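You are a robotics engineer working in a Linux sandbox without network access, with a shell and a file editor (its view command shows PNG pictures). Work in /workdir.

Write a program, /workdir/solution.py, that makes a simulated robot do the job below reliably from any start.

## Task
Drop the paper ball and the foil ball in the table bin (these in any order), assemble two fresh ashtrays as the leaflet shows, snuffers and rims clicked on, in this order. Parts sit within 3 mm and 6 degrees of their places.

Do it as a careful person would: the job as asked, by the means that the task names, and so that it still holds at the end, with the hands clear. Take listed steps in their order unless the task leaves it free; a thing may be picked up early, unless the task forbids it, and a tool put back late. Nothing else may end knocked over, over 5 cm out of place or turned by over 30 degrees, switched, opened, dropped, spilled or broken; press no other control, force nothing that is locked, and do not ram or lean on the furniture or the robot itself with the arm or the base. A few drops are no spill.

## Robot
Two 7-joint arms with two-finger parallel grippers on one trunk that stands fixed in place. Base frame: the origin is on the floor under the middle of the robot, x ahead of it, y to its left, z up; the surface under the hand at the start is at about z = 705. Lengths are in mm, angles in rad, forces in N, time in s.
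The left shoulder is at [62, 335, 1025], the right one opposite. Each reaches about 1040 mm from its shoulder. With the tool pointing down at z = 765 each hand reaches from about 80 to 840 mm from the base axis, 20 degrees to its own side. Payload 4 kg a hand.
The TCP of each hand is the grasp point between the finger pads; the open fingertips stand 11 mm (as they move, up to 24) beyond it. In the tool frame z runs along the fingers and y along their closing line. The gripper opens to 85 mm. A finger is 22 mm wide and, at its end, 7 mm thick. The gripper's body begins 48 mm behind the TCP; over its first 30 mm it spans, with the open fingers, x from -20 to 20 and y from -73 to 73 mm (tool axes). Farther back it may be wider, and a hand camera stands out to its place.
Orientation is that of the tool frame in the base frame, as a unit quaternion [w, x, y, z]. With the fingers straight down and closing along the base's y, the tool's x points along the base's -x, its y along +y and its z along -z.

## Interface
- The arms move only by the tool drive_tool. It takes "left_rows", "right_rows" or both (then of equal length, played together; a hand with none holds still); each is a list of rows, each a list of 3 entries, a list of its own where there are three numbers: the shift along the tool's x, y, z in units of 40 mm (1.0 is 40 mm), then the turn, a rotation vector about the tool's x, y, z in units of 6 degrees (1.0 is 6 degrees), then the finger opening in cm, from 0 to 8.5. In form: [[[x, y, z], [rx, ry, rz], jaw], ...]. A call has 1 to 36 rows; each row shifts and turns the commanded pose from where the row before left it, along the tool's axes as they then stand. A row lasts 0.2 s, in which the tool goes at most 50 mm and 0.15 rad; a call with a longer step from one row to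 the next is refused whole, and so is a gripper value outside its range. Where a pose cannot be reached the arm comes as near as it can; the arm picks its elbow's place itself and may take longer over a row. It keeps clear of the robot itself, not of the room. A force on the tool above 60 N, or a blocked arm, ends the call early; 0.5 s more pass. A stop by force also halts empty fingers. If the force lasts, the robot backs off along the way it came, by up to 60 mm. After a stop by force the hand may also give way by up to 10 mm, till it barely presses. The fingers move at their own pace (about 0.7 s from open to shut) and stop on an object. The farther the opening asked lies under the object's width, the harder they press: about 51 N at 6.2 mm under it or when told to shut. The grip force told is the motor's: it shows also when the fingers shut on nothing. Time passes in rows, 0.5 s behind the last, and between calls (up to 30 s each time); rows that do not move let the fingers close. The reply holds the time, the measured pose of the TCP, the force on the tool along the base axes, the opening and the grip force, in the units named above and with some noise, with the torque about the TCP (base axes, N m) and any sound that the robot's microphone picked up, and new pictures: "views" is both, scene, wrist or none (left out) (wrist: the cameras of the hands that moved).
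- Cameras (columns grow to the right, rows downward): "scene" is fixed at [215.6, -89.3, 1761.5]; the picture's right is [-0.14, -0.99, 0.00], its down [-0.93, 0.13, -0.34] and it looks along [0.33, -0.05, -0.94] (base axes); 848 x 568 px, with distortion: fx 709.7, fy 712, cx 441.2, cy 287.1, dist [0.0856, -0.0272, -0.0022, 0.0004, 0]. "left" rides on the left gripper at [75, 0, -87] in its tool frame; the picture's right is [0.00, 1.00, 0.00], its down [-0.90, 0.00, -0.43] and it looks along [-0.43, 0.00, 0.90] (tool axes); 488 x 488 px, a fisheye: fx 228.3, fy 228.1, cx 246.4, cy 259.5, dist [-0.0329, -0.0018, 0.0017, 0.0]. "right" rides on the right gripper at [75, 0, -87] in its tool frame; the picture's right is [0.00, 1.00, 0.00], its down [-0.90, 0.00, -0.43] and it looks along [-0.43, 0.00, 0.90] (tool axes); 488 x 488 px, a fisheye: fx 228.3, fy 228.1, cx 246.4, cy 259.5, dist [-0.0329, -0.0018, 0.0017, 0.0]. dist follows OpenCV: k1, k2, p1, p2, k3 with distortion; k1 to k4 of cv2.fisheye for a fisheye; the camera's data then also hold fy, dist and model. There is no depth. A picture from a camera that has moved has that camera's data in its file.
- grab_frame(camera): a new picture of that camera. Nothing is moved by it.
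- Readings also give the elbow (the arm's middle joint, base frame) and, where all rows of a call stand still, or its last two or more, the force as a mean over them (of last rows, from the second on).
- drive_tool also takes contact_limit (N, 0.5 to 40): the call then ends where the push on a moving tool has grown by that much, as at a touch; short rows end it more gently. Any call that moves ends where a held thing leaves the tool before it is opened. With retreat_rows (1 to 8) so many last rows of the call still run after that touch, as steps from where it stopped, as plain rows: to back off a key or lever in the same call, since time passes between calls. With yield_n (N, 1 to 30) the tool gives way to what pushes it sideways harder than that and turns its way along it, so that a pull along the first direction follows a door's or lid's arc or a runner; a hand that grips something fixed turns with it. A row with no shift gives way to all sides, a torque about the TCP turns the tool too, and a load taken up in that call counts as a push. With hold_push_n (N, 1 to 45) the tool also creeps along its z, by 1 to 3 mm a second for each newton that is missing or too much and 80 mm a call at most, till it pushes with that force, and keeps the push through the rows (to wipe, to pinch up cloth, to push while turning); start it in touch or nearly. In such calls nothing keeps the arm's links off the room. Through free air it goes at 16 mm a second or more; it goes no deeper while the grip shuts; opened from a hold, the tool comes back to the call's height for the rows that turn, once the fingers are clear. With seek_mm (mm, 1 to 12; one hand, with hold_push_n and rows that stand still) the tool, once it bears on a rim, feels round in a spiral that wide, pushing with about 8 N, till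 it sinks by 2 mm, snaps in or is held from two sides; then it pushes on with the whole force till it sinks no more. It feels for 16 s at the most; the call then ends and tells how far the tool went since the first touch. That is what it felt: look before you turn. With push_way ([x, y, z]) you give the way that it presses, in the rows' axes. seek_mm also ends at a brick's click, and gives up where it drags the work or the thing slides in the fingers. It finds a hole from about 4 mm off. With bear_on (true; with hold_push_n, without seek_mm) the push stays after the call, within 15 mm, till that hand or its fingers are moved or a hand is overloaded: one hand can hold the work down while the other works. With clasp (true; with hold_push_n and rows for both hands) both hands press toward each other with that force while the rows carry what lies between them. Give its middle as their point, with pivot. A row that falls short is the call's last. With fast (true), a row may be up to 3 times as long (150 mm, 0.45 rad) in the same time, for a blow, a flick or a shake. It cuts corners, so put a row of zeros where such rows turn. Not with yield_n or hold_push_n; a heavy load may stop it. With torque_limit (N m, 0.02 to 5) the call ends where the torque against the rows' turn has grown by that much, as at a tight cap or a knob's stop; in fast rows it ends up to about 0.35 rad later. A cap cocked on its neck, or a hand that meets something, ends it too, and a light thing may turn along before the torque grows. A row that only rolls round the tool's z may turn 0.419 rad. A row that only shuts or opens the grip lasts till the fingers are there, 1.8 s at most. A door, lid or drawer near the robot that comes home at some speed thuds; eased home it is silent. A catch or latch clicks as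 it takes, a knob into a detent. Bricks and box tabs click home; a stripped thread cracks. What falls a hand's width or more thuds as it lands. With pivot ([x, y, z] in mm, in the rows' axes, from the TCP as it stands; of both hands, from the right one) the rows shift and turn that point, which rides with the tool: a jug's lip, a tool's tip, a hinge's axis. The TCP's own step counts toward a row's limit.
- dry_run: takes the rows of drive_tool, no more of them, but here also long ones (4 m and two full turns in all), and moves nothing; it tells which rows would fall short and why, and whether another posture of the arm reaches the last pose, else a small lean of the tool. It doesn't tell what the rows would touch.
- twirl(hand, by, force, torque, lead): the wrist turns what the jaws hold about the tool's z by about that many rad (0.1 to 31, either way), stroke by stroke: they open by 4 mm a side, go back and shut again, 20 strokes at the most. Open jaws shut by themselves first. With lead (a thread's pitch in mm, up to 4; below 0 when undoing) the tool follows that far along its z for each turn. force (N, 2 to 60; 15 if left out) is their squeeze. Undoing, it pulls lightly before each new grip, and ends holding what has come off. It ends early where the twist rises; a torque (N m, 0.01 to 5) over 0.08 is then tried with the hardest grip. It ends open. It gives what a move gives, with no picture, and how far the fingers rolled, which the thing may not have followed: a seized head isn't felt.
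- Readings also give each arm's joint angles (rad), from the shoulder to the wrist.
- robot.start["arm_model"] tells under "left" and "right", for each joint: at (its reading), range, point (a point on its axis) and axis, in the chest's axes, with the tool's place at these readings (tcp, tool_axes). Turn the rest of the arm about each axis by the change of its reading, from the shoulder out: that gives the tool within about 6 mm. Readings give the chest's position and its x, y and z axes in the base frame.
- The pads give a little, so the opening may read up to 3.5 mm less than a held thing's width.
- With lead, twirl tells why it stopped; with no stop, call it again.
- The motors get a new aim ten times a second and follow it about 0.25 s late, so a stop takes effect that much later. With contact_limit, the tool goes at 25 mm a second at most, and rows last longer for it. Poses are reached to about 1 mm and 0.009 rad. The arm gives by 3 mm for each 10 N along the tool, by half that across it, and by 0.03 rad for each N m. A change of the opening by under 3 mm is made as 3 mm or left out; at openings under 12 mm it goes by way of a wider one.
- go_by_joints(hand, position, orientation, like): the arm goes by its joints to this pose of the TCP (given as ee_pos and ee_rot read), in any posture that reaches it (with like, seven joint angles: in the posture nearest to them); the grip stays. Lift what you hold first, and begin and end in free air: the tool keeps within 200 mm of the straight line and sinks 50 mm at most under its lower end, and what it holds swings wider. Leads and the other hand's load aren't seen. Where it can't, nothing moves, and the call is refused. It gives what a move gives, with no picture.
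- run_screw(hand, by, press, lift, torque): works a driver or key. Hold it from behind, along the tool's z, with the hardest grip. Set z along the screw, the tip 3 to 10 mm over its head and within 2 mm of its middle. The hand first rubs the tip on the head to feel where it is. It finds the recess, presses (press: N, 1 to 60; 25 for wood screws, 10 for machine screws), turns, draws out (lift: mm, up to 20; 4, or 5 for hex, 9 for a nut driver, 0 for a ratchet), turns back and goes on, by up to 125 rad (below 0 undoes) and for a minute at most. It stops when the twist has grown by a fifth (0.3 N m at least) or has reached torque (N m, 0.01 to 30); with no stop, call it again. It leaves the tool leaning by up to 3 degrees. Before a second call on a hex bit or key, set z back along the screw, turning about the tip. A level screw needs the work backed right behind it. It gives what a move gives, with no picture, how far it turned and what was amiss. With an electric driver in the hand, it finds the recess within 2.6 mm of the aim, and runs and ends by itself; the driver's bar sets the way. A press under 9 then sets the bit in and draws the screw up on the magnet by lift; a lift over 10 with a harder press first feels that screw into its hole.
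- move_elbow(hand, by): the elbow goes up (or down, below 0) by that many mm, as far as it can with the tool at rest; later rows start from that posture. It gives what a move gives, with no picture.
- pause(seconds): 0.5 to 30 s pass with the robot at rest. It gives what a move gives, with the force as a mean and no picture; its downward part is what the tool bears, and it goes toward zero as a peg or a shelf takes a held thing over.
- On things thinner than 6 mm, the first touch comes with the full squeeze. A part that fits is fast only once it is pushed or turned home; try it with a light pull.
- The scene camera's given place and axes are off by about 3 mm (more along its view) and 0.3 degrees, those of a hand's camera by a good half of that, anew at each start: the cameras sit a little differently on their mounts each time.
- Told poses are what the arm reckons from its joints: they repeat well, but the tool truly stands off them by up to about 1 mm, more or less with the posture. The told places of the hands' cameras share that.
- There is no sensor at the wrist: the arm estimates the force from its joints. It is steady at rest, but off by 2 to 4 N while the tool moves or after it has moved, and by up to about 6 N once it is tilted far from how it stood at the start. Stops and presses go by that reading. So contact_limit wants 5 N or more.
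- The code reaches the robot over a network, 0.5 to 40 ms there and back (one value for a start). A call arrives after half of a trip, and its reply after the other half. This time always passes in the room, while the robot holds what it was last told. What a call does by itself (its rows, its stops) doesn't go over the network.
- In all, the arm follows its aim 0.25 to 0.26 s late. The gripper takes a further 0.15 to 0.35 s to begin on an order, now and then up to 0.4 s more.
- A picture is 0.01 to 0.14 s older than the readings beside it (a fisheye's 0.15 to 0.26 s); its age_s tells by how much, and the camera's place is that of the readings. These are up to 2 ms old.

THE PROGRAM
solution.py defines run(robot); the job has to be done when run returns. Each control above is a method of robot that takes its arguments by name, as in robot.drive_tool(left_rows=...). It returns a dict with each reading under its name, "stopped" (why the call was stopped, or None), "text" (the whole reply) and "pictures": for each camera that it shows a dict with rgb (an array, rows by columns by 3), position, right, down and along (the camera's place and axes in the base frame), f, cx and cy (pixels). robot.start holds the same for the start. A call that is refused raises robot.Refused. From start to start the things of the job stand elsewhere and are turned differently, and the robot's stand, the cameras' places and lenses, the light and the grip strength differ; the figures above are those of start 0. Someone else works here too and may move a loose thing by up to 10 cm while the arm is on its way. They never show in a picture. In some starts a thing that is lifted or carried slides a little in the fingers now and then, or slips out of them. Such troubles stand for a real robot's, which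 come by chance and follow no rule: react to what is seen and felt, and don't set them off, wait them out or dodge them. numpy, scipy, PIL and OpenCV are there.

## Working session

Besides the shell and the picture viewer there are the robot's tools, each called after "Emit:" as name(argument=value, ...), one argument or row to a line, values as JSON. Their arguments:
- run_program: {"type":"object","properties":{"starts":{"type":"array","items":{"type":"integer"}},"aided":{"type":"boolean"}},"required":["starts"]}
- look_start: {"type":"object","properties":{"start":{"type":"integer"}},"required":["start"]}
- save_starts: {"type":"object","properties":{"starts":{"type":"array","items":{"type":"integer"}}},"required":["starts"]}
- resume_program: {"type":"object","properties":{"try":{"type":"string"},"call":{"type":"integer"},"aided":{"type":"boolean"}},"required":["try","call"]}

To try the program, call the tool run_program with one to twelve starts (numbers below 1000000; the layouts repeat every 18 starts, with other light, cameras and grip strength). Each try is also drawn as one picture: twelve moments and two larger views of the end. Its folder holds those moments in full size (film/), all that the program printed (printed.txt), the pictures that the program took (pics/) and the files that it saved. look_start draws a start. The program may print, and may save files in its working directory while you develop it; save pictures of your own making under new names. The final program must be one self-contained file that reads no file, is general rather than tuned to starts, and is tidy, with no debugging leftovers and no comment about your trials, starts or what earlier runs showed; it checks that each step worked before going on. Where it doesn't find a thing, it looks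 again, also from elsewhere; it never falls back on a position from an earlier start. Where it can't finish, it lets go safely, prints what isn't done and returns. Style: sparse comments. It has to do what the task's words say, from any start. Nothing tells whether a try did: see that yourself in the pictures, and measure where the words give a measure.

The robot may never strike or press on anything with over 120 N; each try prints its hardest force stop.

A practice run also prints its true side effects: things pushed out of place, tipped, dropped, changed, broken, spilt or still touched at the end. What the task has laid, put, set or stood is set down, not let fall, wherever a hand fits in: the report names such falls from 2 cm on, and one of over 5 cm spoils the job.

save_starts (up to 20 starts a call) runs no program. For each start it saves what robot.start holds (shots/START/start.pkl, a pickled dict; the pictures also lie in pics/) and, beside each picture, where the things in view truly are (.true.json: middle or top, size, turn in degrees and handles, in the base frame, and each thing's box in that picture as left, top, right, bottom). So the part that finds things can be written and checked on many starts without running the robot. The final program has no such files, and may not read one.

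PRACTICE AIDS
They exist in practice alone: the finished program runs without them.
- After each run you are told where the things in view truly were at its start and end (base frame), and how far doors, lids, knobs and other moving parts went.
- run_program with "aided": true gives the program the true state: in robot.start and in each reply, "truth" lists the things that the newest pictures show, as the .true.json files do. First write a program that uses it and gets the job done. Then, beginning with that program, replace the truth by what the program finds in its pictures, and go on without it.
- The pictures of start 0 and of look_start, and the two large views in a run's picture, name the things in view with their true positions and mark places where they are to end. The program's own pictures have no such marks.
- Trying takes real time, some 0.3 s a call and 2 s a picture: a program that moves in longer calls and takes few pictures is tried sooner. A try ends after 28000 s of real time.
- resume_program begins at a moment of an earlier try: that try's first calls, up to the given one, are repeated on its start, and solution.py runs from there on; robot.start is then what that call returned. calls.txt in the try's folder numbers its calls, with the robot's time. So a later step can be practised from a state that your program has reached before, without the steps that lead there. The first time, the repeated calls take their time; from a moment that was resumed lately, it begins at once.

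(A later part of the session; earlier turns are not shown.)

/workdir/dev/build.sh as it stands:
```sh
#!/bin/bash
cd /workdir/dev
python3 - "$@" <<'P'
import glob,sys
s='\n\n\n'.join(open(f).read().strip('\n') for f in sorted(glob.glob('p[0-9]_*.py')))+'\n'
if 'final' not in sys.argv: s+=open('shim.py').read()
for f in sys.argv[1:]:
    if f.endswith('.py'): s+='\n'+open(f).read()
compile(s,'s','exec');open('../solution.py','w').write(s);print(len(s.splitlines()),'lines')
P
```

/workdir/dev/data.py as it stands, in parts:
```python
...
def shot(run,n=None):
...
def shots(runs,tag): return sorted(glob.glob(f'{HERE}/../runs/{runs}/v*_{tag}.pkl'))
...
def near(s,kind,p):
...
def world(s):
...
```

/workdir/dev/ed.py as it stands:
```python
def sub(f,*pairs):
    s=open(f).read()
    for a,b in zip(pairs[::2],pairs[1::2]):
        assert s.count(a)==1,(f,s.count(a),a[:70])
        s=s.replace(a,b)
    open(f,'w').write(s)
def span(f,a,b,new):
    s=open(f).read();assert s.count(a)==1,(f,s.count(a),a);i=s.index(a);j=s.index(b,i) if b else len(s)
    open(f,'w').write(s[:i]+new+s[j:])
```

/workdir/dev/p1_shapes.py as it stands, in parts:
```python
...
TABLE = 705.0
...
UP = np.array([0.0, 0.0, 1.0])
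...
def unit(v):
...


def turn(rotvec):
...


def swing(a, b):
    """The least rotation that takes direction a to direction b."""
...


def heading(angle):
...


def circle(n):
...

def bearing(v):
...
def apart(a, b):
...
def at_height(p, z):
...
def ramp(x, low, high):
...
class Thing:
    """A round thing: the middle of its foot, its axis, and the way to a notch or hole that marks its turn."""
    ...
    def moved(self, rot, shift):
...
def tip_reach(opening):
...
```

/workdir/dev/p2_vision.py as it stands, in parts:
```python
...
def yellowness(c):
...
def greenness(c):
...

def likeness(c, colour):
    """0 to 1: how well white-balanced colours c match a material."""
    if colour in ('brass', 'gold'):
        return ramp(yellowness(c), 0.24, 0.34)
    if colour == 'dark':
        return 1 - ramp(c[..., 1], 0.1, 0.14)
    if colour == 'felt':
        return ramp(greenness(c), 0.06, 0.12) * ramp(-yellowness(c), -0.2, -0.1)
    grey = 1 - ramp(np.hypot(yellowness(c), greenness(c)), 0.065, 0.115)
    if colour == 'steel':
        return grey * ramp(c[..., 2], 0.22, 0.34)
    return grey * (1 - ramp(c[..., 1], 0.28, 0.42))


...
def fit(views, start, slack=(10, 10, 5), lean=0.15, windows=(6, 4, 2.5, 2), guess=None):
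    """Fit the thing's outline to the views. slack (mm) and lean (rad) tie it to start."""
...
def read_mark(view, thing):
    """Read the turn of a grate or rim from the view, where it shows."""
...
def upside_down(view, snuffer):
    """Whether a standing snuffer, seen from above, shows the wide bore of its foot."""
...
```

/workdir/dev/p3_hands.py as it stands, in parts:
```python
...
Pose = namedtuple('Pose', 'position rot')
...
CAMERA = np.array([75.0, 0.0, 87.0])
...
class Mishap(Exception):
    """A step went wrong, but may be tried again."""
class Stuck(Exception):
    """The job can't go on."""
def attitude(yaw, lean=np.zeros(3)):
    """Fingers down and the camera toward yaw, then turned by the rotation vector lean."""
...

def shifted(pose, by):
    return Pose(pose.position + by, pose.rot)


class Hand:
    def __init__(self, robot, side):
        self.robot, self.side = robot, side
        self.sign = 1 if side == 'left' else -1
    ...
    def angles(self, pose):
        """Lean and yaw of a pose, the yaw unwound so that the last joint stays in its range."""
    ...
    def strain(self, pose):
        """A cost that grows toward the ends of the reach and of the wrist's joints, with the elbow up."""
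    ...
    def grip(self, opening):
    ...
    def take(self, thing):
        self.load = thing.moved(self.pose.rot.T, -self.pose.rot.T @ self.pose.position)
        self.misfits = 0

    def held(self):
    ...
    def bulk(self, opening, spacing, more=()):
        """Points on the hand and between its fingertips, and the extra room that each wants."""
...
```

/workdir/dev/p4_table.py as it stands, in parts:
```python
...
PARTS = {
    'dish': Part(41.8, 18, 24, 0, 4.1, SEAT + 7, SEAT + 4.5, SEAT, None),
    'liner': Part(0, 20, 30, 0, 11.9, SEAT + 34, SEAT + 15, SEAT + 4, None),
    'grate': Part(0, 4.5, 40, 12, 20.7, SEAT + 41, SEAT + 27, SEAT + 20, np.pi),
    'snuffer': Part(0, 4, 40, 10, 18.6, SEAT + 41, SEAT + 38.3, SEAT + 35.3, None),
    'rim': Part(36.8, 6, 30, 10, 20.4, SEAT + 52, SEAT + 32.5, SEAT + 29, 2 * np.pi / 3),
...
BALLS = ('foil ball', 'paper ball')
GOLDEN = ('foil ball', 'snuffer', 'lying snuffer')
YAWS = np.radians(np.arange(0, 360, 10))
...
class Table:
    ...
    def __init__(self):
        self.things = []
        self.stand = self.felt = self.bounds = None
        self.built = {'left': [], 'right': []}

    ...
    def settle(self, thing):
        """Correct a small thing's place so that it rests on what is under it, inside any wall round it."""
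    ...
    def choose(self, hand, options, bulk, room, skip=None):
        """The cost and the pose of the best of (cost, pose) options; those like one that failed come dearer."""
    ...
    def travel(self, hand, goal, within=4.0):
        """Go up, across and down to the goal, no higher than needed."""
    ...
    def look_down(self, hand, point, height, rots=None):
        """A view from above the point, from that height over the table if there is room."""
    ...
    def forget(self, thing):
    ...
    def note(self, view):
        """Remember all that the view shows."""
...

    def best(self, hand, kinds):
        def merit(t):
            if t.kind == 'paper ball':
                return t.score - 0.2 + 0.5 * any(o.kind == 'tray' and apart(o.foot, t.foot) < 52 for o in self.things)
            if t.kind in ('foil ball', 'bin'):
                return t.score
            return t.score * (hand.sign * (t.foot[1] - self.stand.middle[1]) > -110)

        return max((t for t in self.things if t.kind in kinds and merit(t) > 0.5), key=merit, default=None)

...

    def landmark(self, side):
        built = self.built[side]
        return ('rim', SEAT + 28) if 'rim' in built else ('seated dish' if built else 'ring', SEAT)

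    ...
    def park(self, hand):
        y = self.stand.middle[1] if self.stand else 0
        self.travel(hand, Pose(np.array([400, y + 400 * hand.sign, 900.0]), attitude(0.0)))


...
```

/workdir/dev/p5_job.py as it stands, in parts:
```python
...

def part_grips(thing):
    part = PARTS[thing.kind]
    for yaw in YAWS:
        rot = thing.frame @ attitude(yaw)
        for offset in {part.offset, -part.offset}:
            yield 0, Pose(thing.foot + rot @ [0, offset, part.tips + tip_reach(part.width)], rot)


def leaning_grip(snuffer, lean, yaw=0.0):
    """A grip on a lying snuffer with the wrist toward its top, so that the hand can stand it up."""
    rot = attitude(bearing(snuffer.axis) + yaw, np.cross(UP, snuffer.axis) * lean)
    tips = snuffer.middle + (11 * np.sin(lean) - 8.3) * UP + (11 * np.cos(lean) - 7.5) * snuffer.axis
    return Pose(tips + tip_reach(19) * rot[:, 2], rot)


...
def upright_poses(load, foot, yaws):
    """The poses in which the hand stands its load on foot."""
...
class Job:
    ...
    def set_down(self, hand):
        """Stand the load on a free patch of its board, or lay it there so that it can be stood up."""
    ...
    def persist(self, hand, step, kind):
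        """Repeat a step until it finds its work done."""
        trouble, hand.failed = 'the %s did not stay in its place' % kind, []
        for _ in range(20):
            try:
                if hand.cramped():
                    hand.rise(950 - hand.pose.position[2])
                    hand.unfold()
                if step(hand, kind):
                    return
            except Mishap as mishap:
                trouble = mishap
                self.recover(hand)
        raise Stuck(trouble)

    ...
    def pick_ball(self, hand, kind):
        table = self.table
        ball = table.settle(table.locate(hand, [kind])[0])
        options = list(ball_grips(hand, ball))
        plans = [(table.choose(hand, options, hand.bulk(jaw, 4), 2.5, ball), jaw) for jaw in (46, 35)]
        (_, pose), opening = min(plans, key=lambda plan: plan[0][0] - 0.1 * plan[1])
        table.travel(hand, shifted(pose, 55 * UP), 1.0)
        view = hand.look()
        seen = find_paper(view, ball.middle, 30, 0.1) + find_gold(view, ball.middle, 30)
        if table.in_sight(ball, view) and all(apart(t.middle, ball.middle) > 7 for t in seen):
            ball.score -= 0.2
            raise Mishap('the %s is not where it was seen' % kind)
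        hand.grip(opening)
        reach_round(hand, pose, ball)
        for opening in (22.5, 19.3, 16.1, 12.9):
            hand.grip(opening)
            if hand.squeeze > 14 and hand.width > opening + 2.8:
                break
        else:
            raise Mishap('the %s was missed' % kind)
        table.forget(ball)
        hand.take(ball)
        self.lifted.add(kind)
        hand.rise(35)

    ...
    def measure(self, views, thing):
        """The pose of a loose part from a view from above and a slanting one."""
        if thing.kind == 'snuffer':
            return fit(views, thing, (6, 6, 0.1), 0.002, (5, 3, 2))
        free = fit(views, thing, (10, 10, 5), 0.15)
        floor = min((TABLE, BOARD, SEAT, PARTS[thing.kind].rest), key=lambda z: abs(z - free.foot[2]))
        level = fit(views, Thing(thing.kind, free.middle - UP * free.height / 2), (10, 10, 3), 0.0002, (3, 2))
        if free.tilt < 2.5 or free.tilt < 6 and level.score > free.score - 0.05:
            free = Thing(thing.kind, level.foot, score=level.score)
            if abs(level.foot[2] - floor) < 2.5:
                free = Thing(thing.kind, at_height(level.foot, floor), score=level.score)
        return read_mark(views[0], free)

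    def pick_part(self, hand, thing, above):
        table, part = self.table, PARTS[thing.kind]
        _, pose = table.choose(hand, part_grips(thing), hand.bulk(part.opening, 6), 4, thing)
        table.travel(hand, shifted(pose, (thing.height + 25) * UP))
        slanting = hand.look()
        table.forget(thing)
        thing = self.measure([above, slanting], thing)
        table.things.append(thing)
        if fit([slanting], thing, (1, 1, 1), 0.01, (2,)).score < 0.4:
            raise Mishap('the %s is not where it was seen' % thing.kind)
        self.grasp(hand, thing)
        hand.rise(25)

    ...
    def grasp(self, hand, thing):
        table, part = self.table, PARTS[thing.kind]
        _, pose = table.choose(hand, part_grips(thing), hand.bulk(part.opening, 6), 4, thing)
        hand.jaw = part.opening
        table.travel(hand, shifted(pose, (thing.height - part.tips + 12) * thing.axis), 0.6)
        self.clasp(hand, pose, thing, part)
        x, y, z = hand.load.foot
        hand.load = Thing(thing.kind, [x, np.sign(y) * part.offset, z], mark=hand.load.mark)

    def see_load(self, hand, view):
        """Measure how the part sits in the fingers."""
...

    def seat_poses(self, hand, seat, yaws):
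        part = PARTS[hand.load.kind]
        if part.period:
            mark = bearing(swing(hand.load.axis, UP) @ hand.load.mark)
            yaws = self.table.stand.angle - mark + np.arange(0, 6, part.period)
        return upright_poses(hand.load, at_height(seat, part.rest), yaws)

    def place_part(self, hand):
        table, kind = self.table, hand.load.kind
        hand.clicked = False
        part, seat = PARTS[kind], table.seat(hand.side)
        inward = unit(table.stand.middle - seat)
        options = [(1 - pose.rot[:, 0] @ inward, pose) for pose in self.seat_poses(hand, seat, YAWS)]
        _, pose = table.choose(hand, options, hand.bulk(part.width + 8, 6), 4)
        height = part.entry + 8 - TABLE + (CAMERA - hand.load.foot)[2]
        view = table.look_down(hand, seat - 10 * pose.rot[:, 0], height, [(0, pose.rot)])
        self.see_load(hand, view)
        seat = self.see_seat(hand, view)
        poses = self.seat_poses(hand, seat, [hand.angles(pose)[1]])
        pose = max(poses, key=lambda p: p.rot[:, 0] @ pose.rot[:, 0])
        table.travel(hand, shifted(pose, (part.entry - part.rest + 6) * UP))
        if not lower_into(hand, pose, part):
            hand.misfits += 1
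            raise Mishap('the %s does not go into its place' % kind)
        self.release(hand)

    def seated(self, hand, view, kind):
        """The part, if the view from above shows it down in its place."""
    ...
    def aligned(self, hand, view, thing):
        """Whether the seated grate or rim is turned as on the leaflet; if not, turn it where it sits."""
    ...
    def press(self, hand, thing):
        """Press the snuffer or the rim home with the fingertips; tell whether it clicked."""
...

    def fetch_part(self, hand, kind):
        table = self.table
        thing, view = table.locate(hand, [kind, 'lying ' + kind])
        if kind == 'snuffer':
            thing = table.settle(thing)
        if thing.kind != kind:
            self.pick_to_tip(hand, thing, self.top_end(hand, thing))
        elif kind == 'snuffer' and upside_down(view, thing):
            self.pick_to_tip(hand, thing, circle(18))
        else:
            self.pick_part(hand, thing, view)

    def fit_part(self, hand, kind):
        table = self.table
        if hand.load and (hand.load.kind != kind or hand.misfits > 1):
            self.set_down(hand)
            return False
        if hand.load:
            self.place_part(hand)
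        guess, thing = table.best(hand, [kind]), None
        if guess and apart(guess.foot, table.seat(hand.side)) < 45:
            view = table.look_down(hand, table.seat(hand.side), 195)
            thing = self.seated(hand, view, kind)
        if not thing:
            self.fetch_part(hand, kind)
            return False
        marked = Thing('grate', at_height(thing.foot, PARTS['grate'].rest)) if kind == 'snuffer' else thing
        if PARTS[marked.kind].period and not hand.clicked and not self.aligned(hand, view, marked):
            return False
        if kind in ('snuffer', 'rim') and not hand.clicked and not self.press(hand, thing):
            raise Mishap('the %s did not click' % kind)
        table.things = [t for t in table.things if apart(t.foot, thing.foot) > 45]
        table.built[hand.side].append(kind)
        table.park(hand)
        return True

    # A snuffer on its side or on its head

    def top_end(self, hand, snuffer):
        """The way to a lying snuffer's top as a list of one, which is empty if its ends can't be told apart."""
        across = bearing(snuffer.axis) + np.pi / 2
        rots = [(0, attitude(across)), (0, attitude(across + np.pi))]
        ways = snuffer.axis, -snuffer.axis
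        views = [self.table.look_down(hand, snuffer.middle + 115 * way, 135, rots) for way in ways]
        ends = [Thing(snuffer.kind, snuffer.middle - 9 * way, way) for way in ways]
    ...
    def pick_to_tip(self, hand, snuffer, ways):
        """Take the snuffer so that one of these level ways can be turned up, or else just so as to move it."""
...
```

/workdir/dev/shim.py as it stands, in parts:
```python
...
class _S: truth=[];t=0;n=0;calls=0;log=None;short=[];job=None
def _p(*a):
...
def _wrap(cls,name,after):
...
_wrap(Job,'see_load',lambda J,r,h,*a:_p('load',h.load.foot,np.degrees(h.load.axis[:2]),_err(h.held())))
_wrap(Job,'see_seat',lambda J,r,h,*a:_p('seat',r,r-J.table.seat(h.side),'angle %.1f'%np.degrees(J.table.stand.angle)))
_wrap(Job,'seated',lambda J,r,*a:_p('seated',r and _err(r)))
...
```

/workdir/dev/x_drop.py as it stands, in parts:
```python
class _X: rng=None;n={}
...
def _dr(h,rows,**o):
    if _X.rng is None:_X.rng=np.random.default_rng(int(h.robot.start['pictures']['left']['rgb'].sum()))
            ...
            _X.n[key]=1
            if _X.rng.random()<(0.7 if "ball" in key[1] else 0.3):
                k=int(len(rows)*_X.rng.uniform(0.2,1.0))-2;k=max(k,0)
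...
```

```bash
cd /workdir/dev; python3 - <<'E'
from ed import *
sub('p2_vision.py',"""    grey = 1 - ramp(np.hypot(yellowness(c), greenness(c)), 0.065, 0.115)
    if colour == 'steel':
        return grey * ramp(c[..., 2], 0.22, 0.34)
    return grey * (1 - ramp(c[..., 1], 0.28, 0.42))
""","""    if colour == 'steel':
        return (1 - ramp(tint(c), 0.065, 0.115)) * ramp(c[..., 2], 0.22, 0.34)
    return (1 - ramp(tint(c + 0.04), 0.06, 0.1)) * (1 - ramp(c[..., 1], 0.38, 0.56))
""","def likeness(c, colour):","""def tint(c):
    return np.hypot(yellowness(c), greenness(c))


def likeness(c, colour):""")
sub('p3_hands.py',"""def shifted(pose, by):
    return Pose(pose.position + by, pose.rot)
""","""def shifted(pose, by):
    return Pose(pose.position + by, pose.rot)


def in_hand(thing, pose):
    return thing.moved(pose.rot.T, -pose.rot.T @ pose.position)
""","""        self.load = thing.moved(self.pose.rot.T, -self.pose.rot.T @ self.pose.position)
        self.misfits = 0
""","""        self.load, self.misfits = in_hand(thing, self.pose), 0
""")
sub('p4_table.py',"""        self.things = []
        self.stand""","""        self.things, self.tried = [], []
        self.stand""","y + 400 * hand.sign","y + 420 * hand.sign")
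span('p4_table.py',"    def best(self, hand, kinds):","    def landmark(",'''    def reachable(self, hand, kinds):
        """The things of these kinds that the hand gets to without coming near the other hand."""
        return [t for t in self.things if t.kind in kinds and apart(t.foot, hand.shoulder) < 960
                and hand.sign * (self.stand.middle[1] - t.foot[1]) < (220 if t.kind in BALLS else 110)]

    def best(self, hand, kinds):
        def merit(t):
            score = t.score - 0.1 * sum(apart(t.middle, p) < 12 for p in self.tried if t.kind != 'bin')
            if t.kind == 'paper ball':
                return score - 0.2 + 0.5 * any(o.kind == 'tray' and apart(o.foot, t.foot) < 52 for o in self.things)
            return score

        return max((t for t in self.reachable(hand, kinds) if merit(t) > 0.5), key=merit, default=None)

    def locate(self, hand, kinds, height=185):
        """Find a thing of these kinds; give it with a close view from above."""
        spots = [self.stand.middle + [x, y * hand.sign, 0] for x in (-80, 40, 160, 260)
                 for y in (-190, -50, 90, 240, 390)]
        spots = [spot for spot in spots if apart(spot, hand.shoulder) < 960]
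        start, examined = hand.pose.position, []
        for _ in range(45):
            guess = self.best(hand, kinds)
            doubtful = [t.middle for t in self.reachable(hand, GOLDEN if kinds[0] in GOLDEN else kinds)
                        if all(apart(t.middle, p) > 15 for p in examined)]
            if guess:
                view = self.look_down(hand, guess.middle, height)
                self.forget(guess)
                self.note(view)
                thing = self.best(hand, kinds)
                if thing and apart(thing.middle, guess.middle) < 15:
                    self.tried.append(thing.middle)
                    return thing, view
            elif spots:
                spots.sort(key=lambda spot: apart(spot, start))
                self.note(self.look_down(hand, spots.pop(0), 250))
            elif doubtful:
                examined.append(min(doubtful, key=lambda spot: apart(spot, start)))
                self.note(self.look_down(hand, examined[-1], 170))
            else:
                self.tried = []
        raise Stuck('the %s was not found' % kinds[0])

''')
span('p5_job.py',"def part_grips(thing):","def leaning_grip(",'''def part_grips(thing):
    part = PARTS[thing.kind]
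    pitches = (0, -0.3, 0.3) if thing.tilt > 8 else (0,)
    for yaw, offset, pitch in product(YAWS, {part.offset, -part.offset}, pitches):
        rot = thing.frame @ attitude(yaw)
        tips = thing.foot + rot @ [0, offset, part.tips + 11 * abs(pitch)]
        rot = rot @ turn([0, pitch, 0])
        yield 30 * abs(pitch), Pose(tips + tip_reach(part.width) * rot[:, 2], rot)


''')
sub('p5_job.py',"trouble, hand.failed = 'the %s did not stay in its place' % kind, []","trouble, hand.failed, self.table.tried = 'the %s did not stay in its place' % kind, [], []",
"""        free = fit(views, thing, (10, 10, 5), 0.15)
""","""        mirrored = fit(views[:1], Thing(thing.kind, thing.foot, thing.axis * [-1, -1, 1]), (10, 10, 3), 0.08)
        free = max((fit(views, start) for start in (thing, mirrored)), key=lambda t: t.score)
""",
"""    def pick_part(self, hand, thing, above):
        table, part = self.table, PARTS[thing.kind]
        _, pose = table.choose(hand, part_grips(thing), hand.bulk(part.opening, 6), 4, thing)
        table.travel(hand, shifted(pose, (thing.height + 25) * UP))
""","""    def plan_grip(self, hand, thing):
        def seating(grip):
            return min(cost + hand.strain(pose) for cost, pose in self.seat_options(hand, in_hand(thing, grip)))

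        options = [(cost + (seating(pose) if thing.mark.any() else 0), pose) for cost, pose in part_grips(thing)]
        return self.table.choose(hand, options, hand.bulk(PARTS[thing.kind].opening, 6), 4, thing)[1]

    def pick_part(self, hand, thing, above):
        table = self.table
        table.travel(hand, shifted(self.plan_grip(hand, read_mark(above, thing)), (thing.height + 25) * UP))
""","""        _, pose = table.choose(hand, part_grips(thing), hand.bulk(part.opening, 6), 4, thing)
        hand.jaw""","""        pose = self.plan_grip(hand, thing)
        hand.jaw""","z], mark=hand.load.mark)","z], hand.load.axis * [1, 0, 1],\n                          mark=hand.load.mark)")
span('p5_job.py',"    def seat_poses(","        self.see_load(hand, view)",'''    def seat_poses(self, load, seat, yaws):
        part = PARTS[load.kind]
        if part.period:
            mark = bearing(swing(load.axis, UP) @ load.mark)
            yaws = self.table.stand.angle - mark + np.arange(0, 6, part.period)
        return upright_poses(load, at_height(seat, part.rest), yaws)

    def seat_options(self, hand, load):
        """(cost, pose) that seat the load; dear if it hangs toward the table's edge while the seat is viewed."""
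        seat = self.table.seat(hand.side)
        inward = unit(self.table.stand.middle - seat)
        return [(1 - pose.rot[:, 0] @ inward + 0.08 * max(pose.rot[0] @ (CAMERA - load.foot) - 10, 0), pose)
                for pose in self.seat_poses(load, seat, YAWS)]

    def place_part(self, hand):
        table, kind = self.table, hand.load.kind
        hand.clicked = False
        part, seat = PARTS[kind], table.seat(hand.side)
        _, pose = table.choose(hand, self.seat_options(hand, hand.load), hand.bulk(part.width + 8, 6), 4)
        height = part.entry + 8 - TABLE + (CAMERA - hand.load.foot)[2]
        view = table.look_down(hand, seat - 10 * pose.rot[:, 0], height, [(0, pose.rot)])
''')
sub('p5_job.py',"self.seat_poses(hand, seat, [hand","self.seat_poses(hand.load, seat, [hand")
span('p5_job.py',"    def fetch_part(","    # A snuffer on its side",'''    def fetch_part(self, hand, kind):
        table = self.table
        thing, view = table.locate(hand, [kind, 'lying ' + kind])
        if kind != 'snuffer':
            return self.pick_part(hand, thing, view)
        snuffer, rim = table.settle(thing), table.best(hand, ['rim'])
        if rim and apart(rim.foot, snuffer.middle) < 27:
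            self.fetch_part(hand, 'rim')  # it is in the way, and will be put aside
        elif snuffer.kind != kind:
            self.pick_to_tip(hand, snuffer, self.top_end(hand, snuffer))
        elif upside_down(view, snuffer):
            self.pick_to_tip(hand, snuffer, circle(18))
        else:
            self.pick_part(hand, snuffer, view)

    def finish_part(self, hand, kind):
        """Turn and press the part if it sits in its place, else fetch it; tell whether it is done."""
        table = self.table
        guess, thing = table.best(hand, [kind]), None
        if guess and apart(guess.foot, table.seat(hand.side)) < 45:
            view = table.look_down(hand, table.seat(hand.side), 195)
            thing = self.seated(hand, view, kind)
        if not thing:
            self.fetch_part(hand, kind)
            return False
        marked = Thing('grate', at_height(thing.foot, PARTS['grate'].rest)) if kind == 'snuffer' else thing
        if PARTS[marked.kind].period and not self.aligned(hand, view, marked):
            return False
        if kind in CLICKING and not self.press(hand, thing):
            raise Mishap('the %s did not click' % kind)
        return True

    def fit_part(self, hand, kind):
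        table = self.table
        if hand.load and (hand.load.kind != kind or hand.load.tilt > 10 or hand.misfits > 1):
            self.set_down(hand)
            return False
        if hand.load:
            self.place_part(hand)
        if not (kind in CLICKING and hand.clicked) and not self.finish_part(hand, kind):
            return False
        hand.clicked = False
        table.things = [t for t in table.things if apart(t.foot, table.seat(hand.side)) > 45]
        table.built[hand.side].append(kind)
        return True

''')
sub('p4_table.py',"GOLDEN = (","CLICKING = ('snuffer', 'rim')\nGOLDEN = (")
E
grep -n "park" p*.py
```

```text
p4_table.py:244:    def park(self, hand):
p5_job.py:80:            table.park(hand)
p5_job.py:148:            self.table.park(hand)
```

```bash
cd /workdir/dev; python3 - <<'E'
from ed import *
span('p5_job.py',"    def fit_part(","    # A snuffer on its side",'''    def fit_part(self, hand, kind):
        table, built = self.table, self.table.built[hand.side]
        if kind in built:
            table.park(hand)
            return True
        if hand.load and (hand.load.kind != kind or hand.load.tilt > 10 or hand.misfits > 1):
            self.set_down(hand)
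            return False
        if hand.load:
            self.place_part(hand)
        if kind in CLICKING and hand.clicked or self.finish_part(hand, kind):
            hand.clicked = False
            table.things = [t for t in table.things if apart(t.foot, table.seat(hand.side)) > 45]
            built.append(kind)
        return False

''')
sub('p5_job.py',"            ball.score -= 0.2\n","","for _ in range(20):","for _ in range(24):")
sub('shim.py',"_wrap(Job,'see_seat',lambda J,r,h,*a:_p('seat',r,","_wrap(Job,'see_seat',lambda J,r,h,*a:_p('seat',r,'loadx %.0f'%(h.held().foot[0]-r[0]),")
E
./build.sh x_drop.py; cat > t_a.py <<'E'
from data import *
for f in shots('011*','pick_part')[::3]:
    s=shot(f);h,T=world(s);J=Job.__new__(Job);J.table=T
    t=min([t for t in T.things if t.kind in PARTS],key=lambda t:apart(t.foot,s.pose.position))
    if t.kind in('grate','rim'): t.mark=heading(np.radians(near(s,t.kind,t.foot)['yaw']))
    t0=time.time();g=J.plan_grip(h,t);dt=time.time()-t0;h.pose=g;h.take(t)
    _,p=T.choose(h,J.seat_options(h,h.load),h.bulk(PARTS[t.kind].width+8,6),4)
    print(s.file[4:11],h.side,t.kind,'was %.0f grip %.0f seat %.0f over %.0f strain %.1f %.1f %.2fs'%(np.degrees(h.angles(s.pose)[1]),np.degrees(h.angles(g)[1]),np.degrees(h.angles(p)[1]),p.rot[0]@(CAMERA-h.load.foot),h.strain(g),h.strain(p),dt))
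E
python3 t_a.py
```

```text
1600 lines
start38 right dish was 40 grip 40 seat 60 over 1 strain 0.0 0.0 0.02s
start38 left liner was -0 grip 0 seat -90 over 0 strain 0.0 0.7 0.03s
start38 right snuffer was 20 grip 20 seat 90 over -0 strain 0.0 0.3 0.01s
start38 left rim was 10 grip 60 seat -76 over -18 strain 0.2 0.4 0.07s
start39 right liner was 0 grip -0 seat 90 over -0 strain 0.0 0.6 0.01s
start39 left grate was -0 grip 0 seat -91 over -1 strain 0.0 0.3 0.03s
start39 right rim was -40 grip -70 seat 79 over -22 strain 0.0 0.4 0.07s
start42 left dish was 0 grip 0 seat -110 over 14 strain 0.1 0.9 0.02s
start42 right grate was 0 grip -70 seat 103 over -17 strain 0.7 0.6 0.03s
start42 left snuffer was -30 grip -30 seat -90 over 0 strain 0.1 0.5 0.01s
start43 right dish was 20 grip 20 seat 60 over 1 strain 0.0 0.2 0.02s
start43 left liner was -10 grip -10 seat -90 over 0 strain 0.0 0.5 0.01s
start43 right snuffer was -0 grip -0 seat 90 over -0 strain 0.0 0.7 0.01s
start43 left rim was 0 grip -20 seat -59 over 7 strain 0.3 0.1 0.20s
start44 right liner was 0 grip -0 seat 90 over -0 strain 0.0 0.5 0.01s
start44 left grate was -0 grip 30 seat -101 over -14 strain 0.3 0.4 0.03s
start44 left snuffer was -20 grip -20 seat -90 over 0 strain 0.0 0.2 0.01s
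start47 right dish was 30 grip 30 seat 60 over 1 strain 0.0 0.1 0.02s
start47 left liner was -0 grip -0 seat -90 over 0 strain 0.0 0.6 0.01s
start47 right snuffer was -0 grip 0 seat 90 over -0 strain 0.0 0.5 0.01s
start47 left rim was 20 grip 20 seat -64 over 0 strain 0.1 0.2 0.20s
start48 right liner was 10 grip 10 seat 90 over -0 strain 0.0 0.4 0.01s
start48 left grate was -0 grip 50 seat -101 over -15 strain 0.3 0.6 0.03s
start48 right rim was -20 grip -60 seat 86 over -31 strain 0.1 0.3 0.08s
start49 left dish was -20 grip -20 seat -110 over 14 strain 0.0 0.8 0.02s
start49 right grate was -0 grip -80 seat 101 over -15 strain 0.7 1.0 0.03s
start49 left snuffer was -10 grip -10 seat -90 over 0 strain 0.0 0.4 0.01s
start50 right dish was -10 grip -10 seat 110 over 14 strain 0.0 1.2 0.02s
start50 left liner was -10 grip -10 seat -90 over 0 strain 0.0 0.4 0.03s
start50 right snuffer was 0 grip -0 seat 90 over -0 strain 0.0 0.7 0.01s
start50 left rim was -0 grip 20 seat -84 over -29 strain 0.0 0.3 0.20s
start51 right liner was 10 grip 10 seat 90 over -0 strain 0.0 0.4 0.01s
start52 left dish was 10 grip 10 seat -110 over 14 strain 0.0 1.0 0.02s
start52 right grate was 0 grip 90 seat 85 over 7 strain 1.0 0.3 0.03s
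start52 left snuffer was -0 grip 0 seat -90 over 0 strain 0.0 0.5 0.01s
start52 left rim was -0 grip 50 seat -84 over -29 strain 0.2 0.4 0.08s
start53 left dish was -10 grip -10 seat -110 over 14 strain 0.0 0.9 0.02s
start53 right grate was 0 grip 80 seat 82 over 10 strain 1.1 0.5 0.03s
start53 left snuffer was -0 grip -0 seat -90 over 0 strain 0.0 0.5 0.01s
```

```bash
cd /workdir/dev; python3 - <<'E'
from ed import *
sub('x_drop.py','(0.7 if "ball" in key[1] else 0.3)','(0.15 if "ball" in key[1] else 0.6 if "snuffer" in key[1] else 0.3)')
open('x_drop.py','a').write('''
_pp=Job.place_part
def _pp2(J,h):
    key=(h.side,h.load.kind)
    if key[1]=='snuffer' and key not in _X.n and _X.rng.random()<0.3:
        _X.n[key]=1;rim=J.table.best(h,['rim']);inrim=_X.rng.random()<0.6
        p=(rim.foot+25*UP+_X.rng.uniform(10,24)*heading(_X.rng.uniform(0,6.3))) if inrim else J.table.seat(h.side,772)+_X.rng.uniform(10,25)*heading(_X.rng.uniform(0,6.3))
        J.table.travel(h,Pose(p-h.pose.rot@h.load.foot,h.pose.rot))
        _p('INJECT special',inrim);_S.short.append('%.0f DROP in %s'%(_S.t,'rim' if inrim else 'stack'))
        h.grip(30);raise Mishap('the snuffer slipped out')
    return _pp(J,h)
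Job.place_part=_pp2
''')
E
./build.sh x_drop.py
```

```text
1612 lines
```

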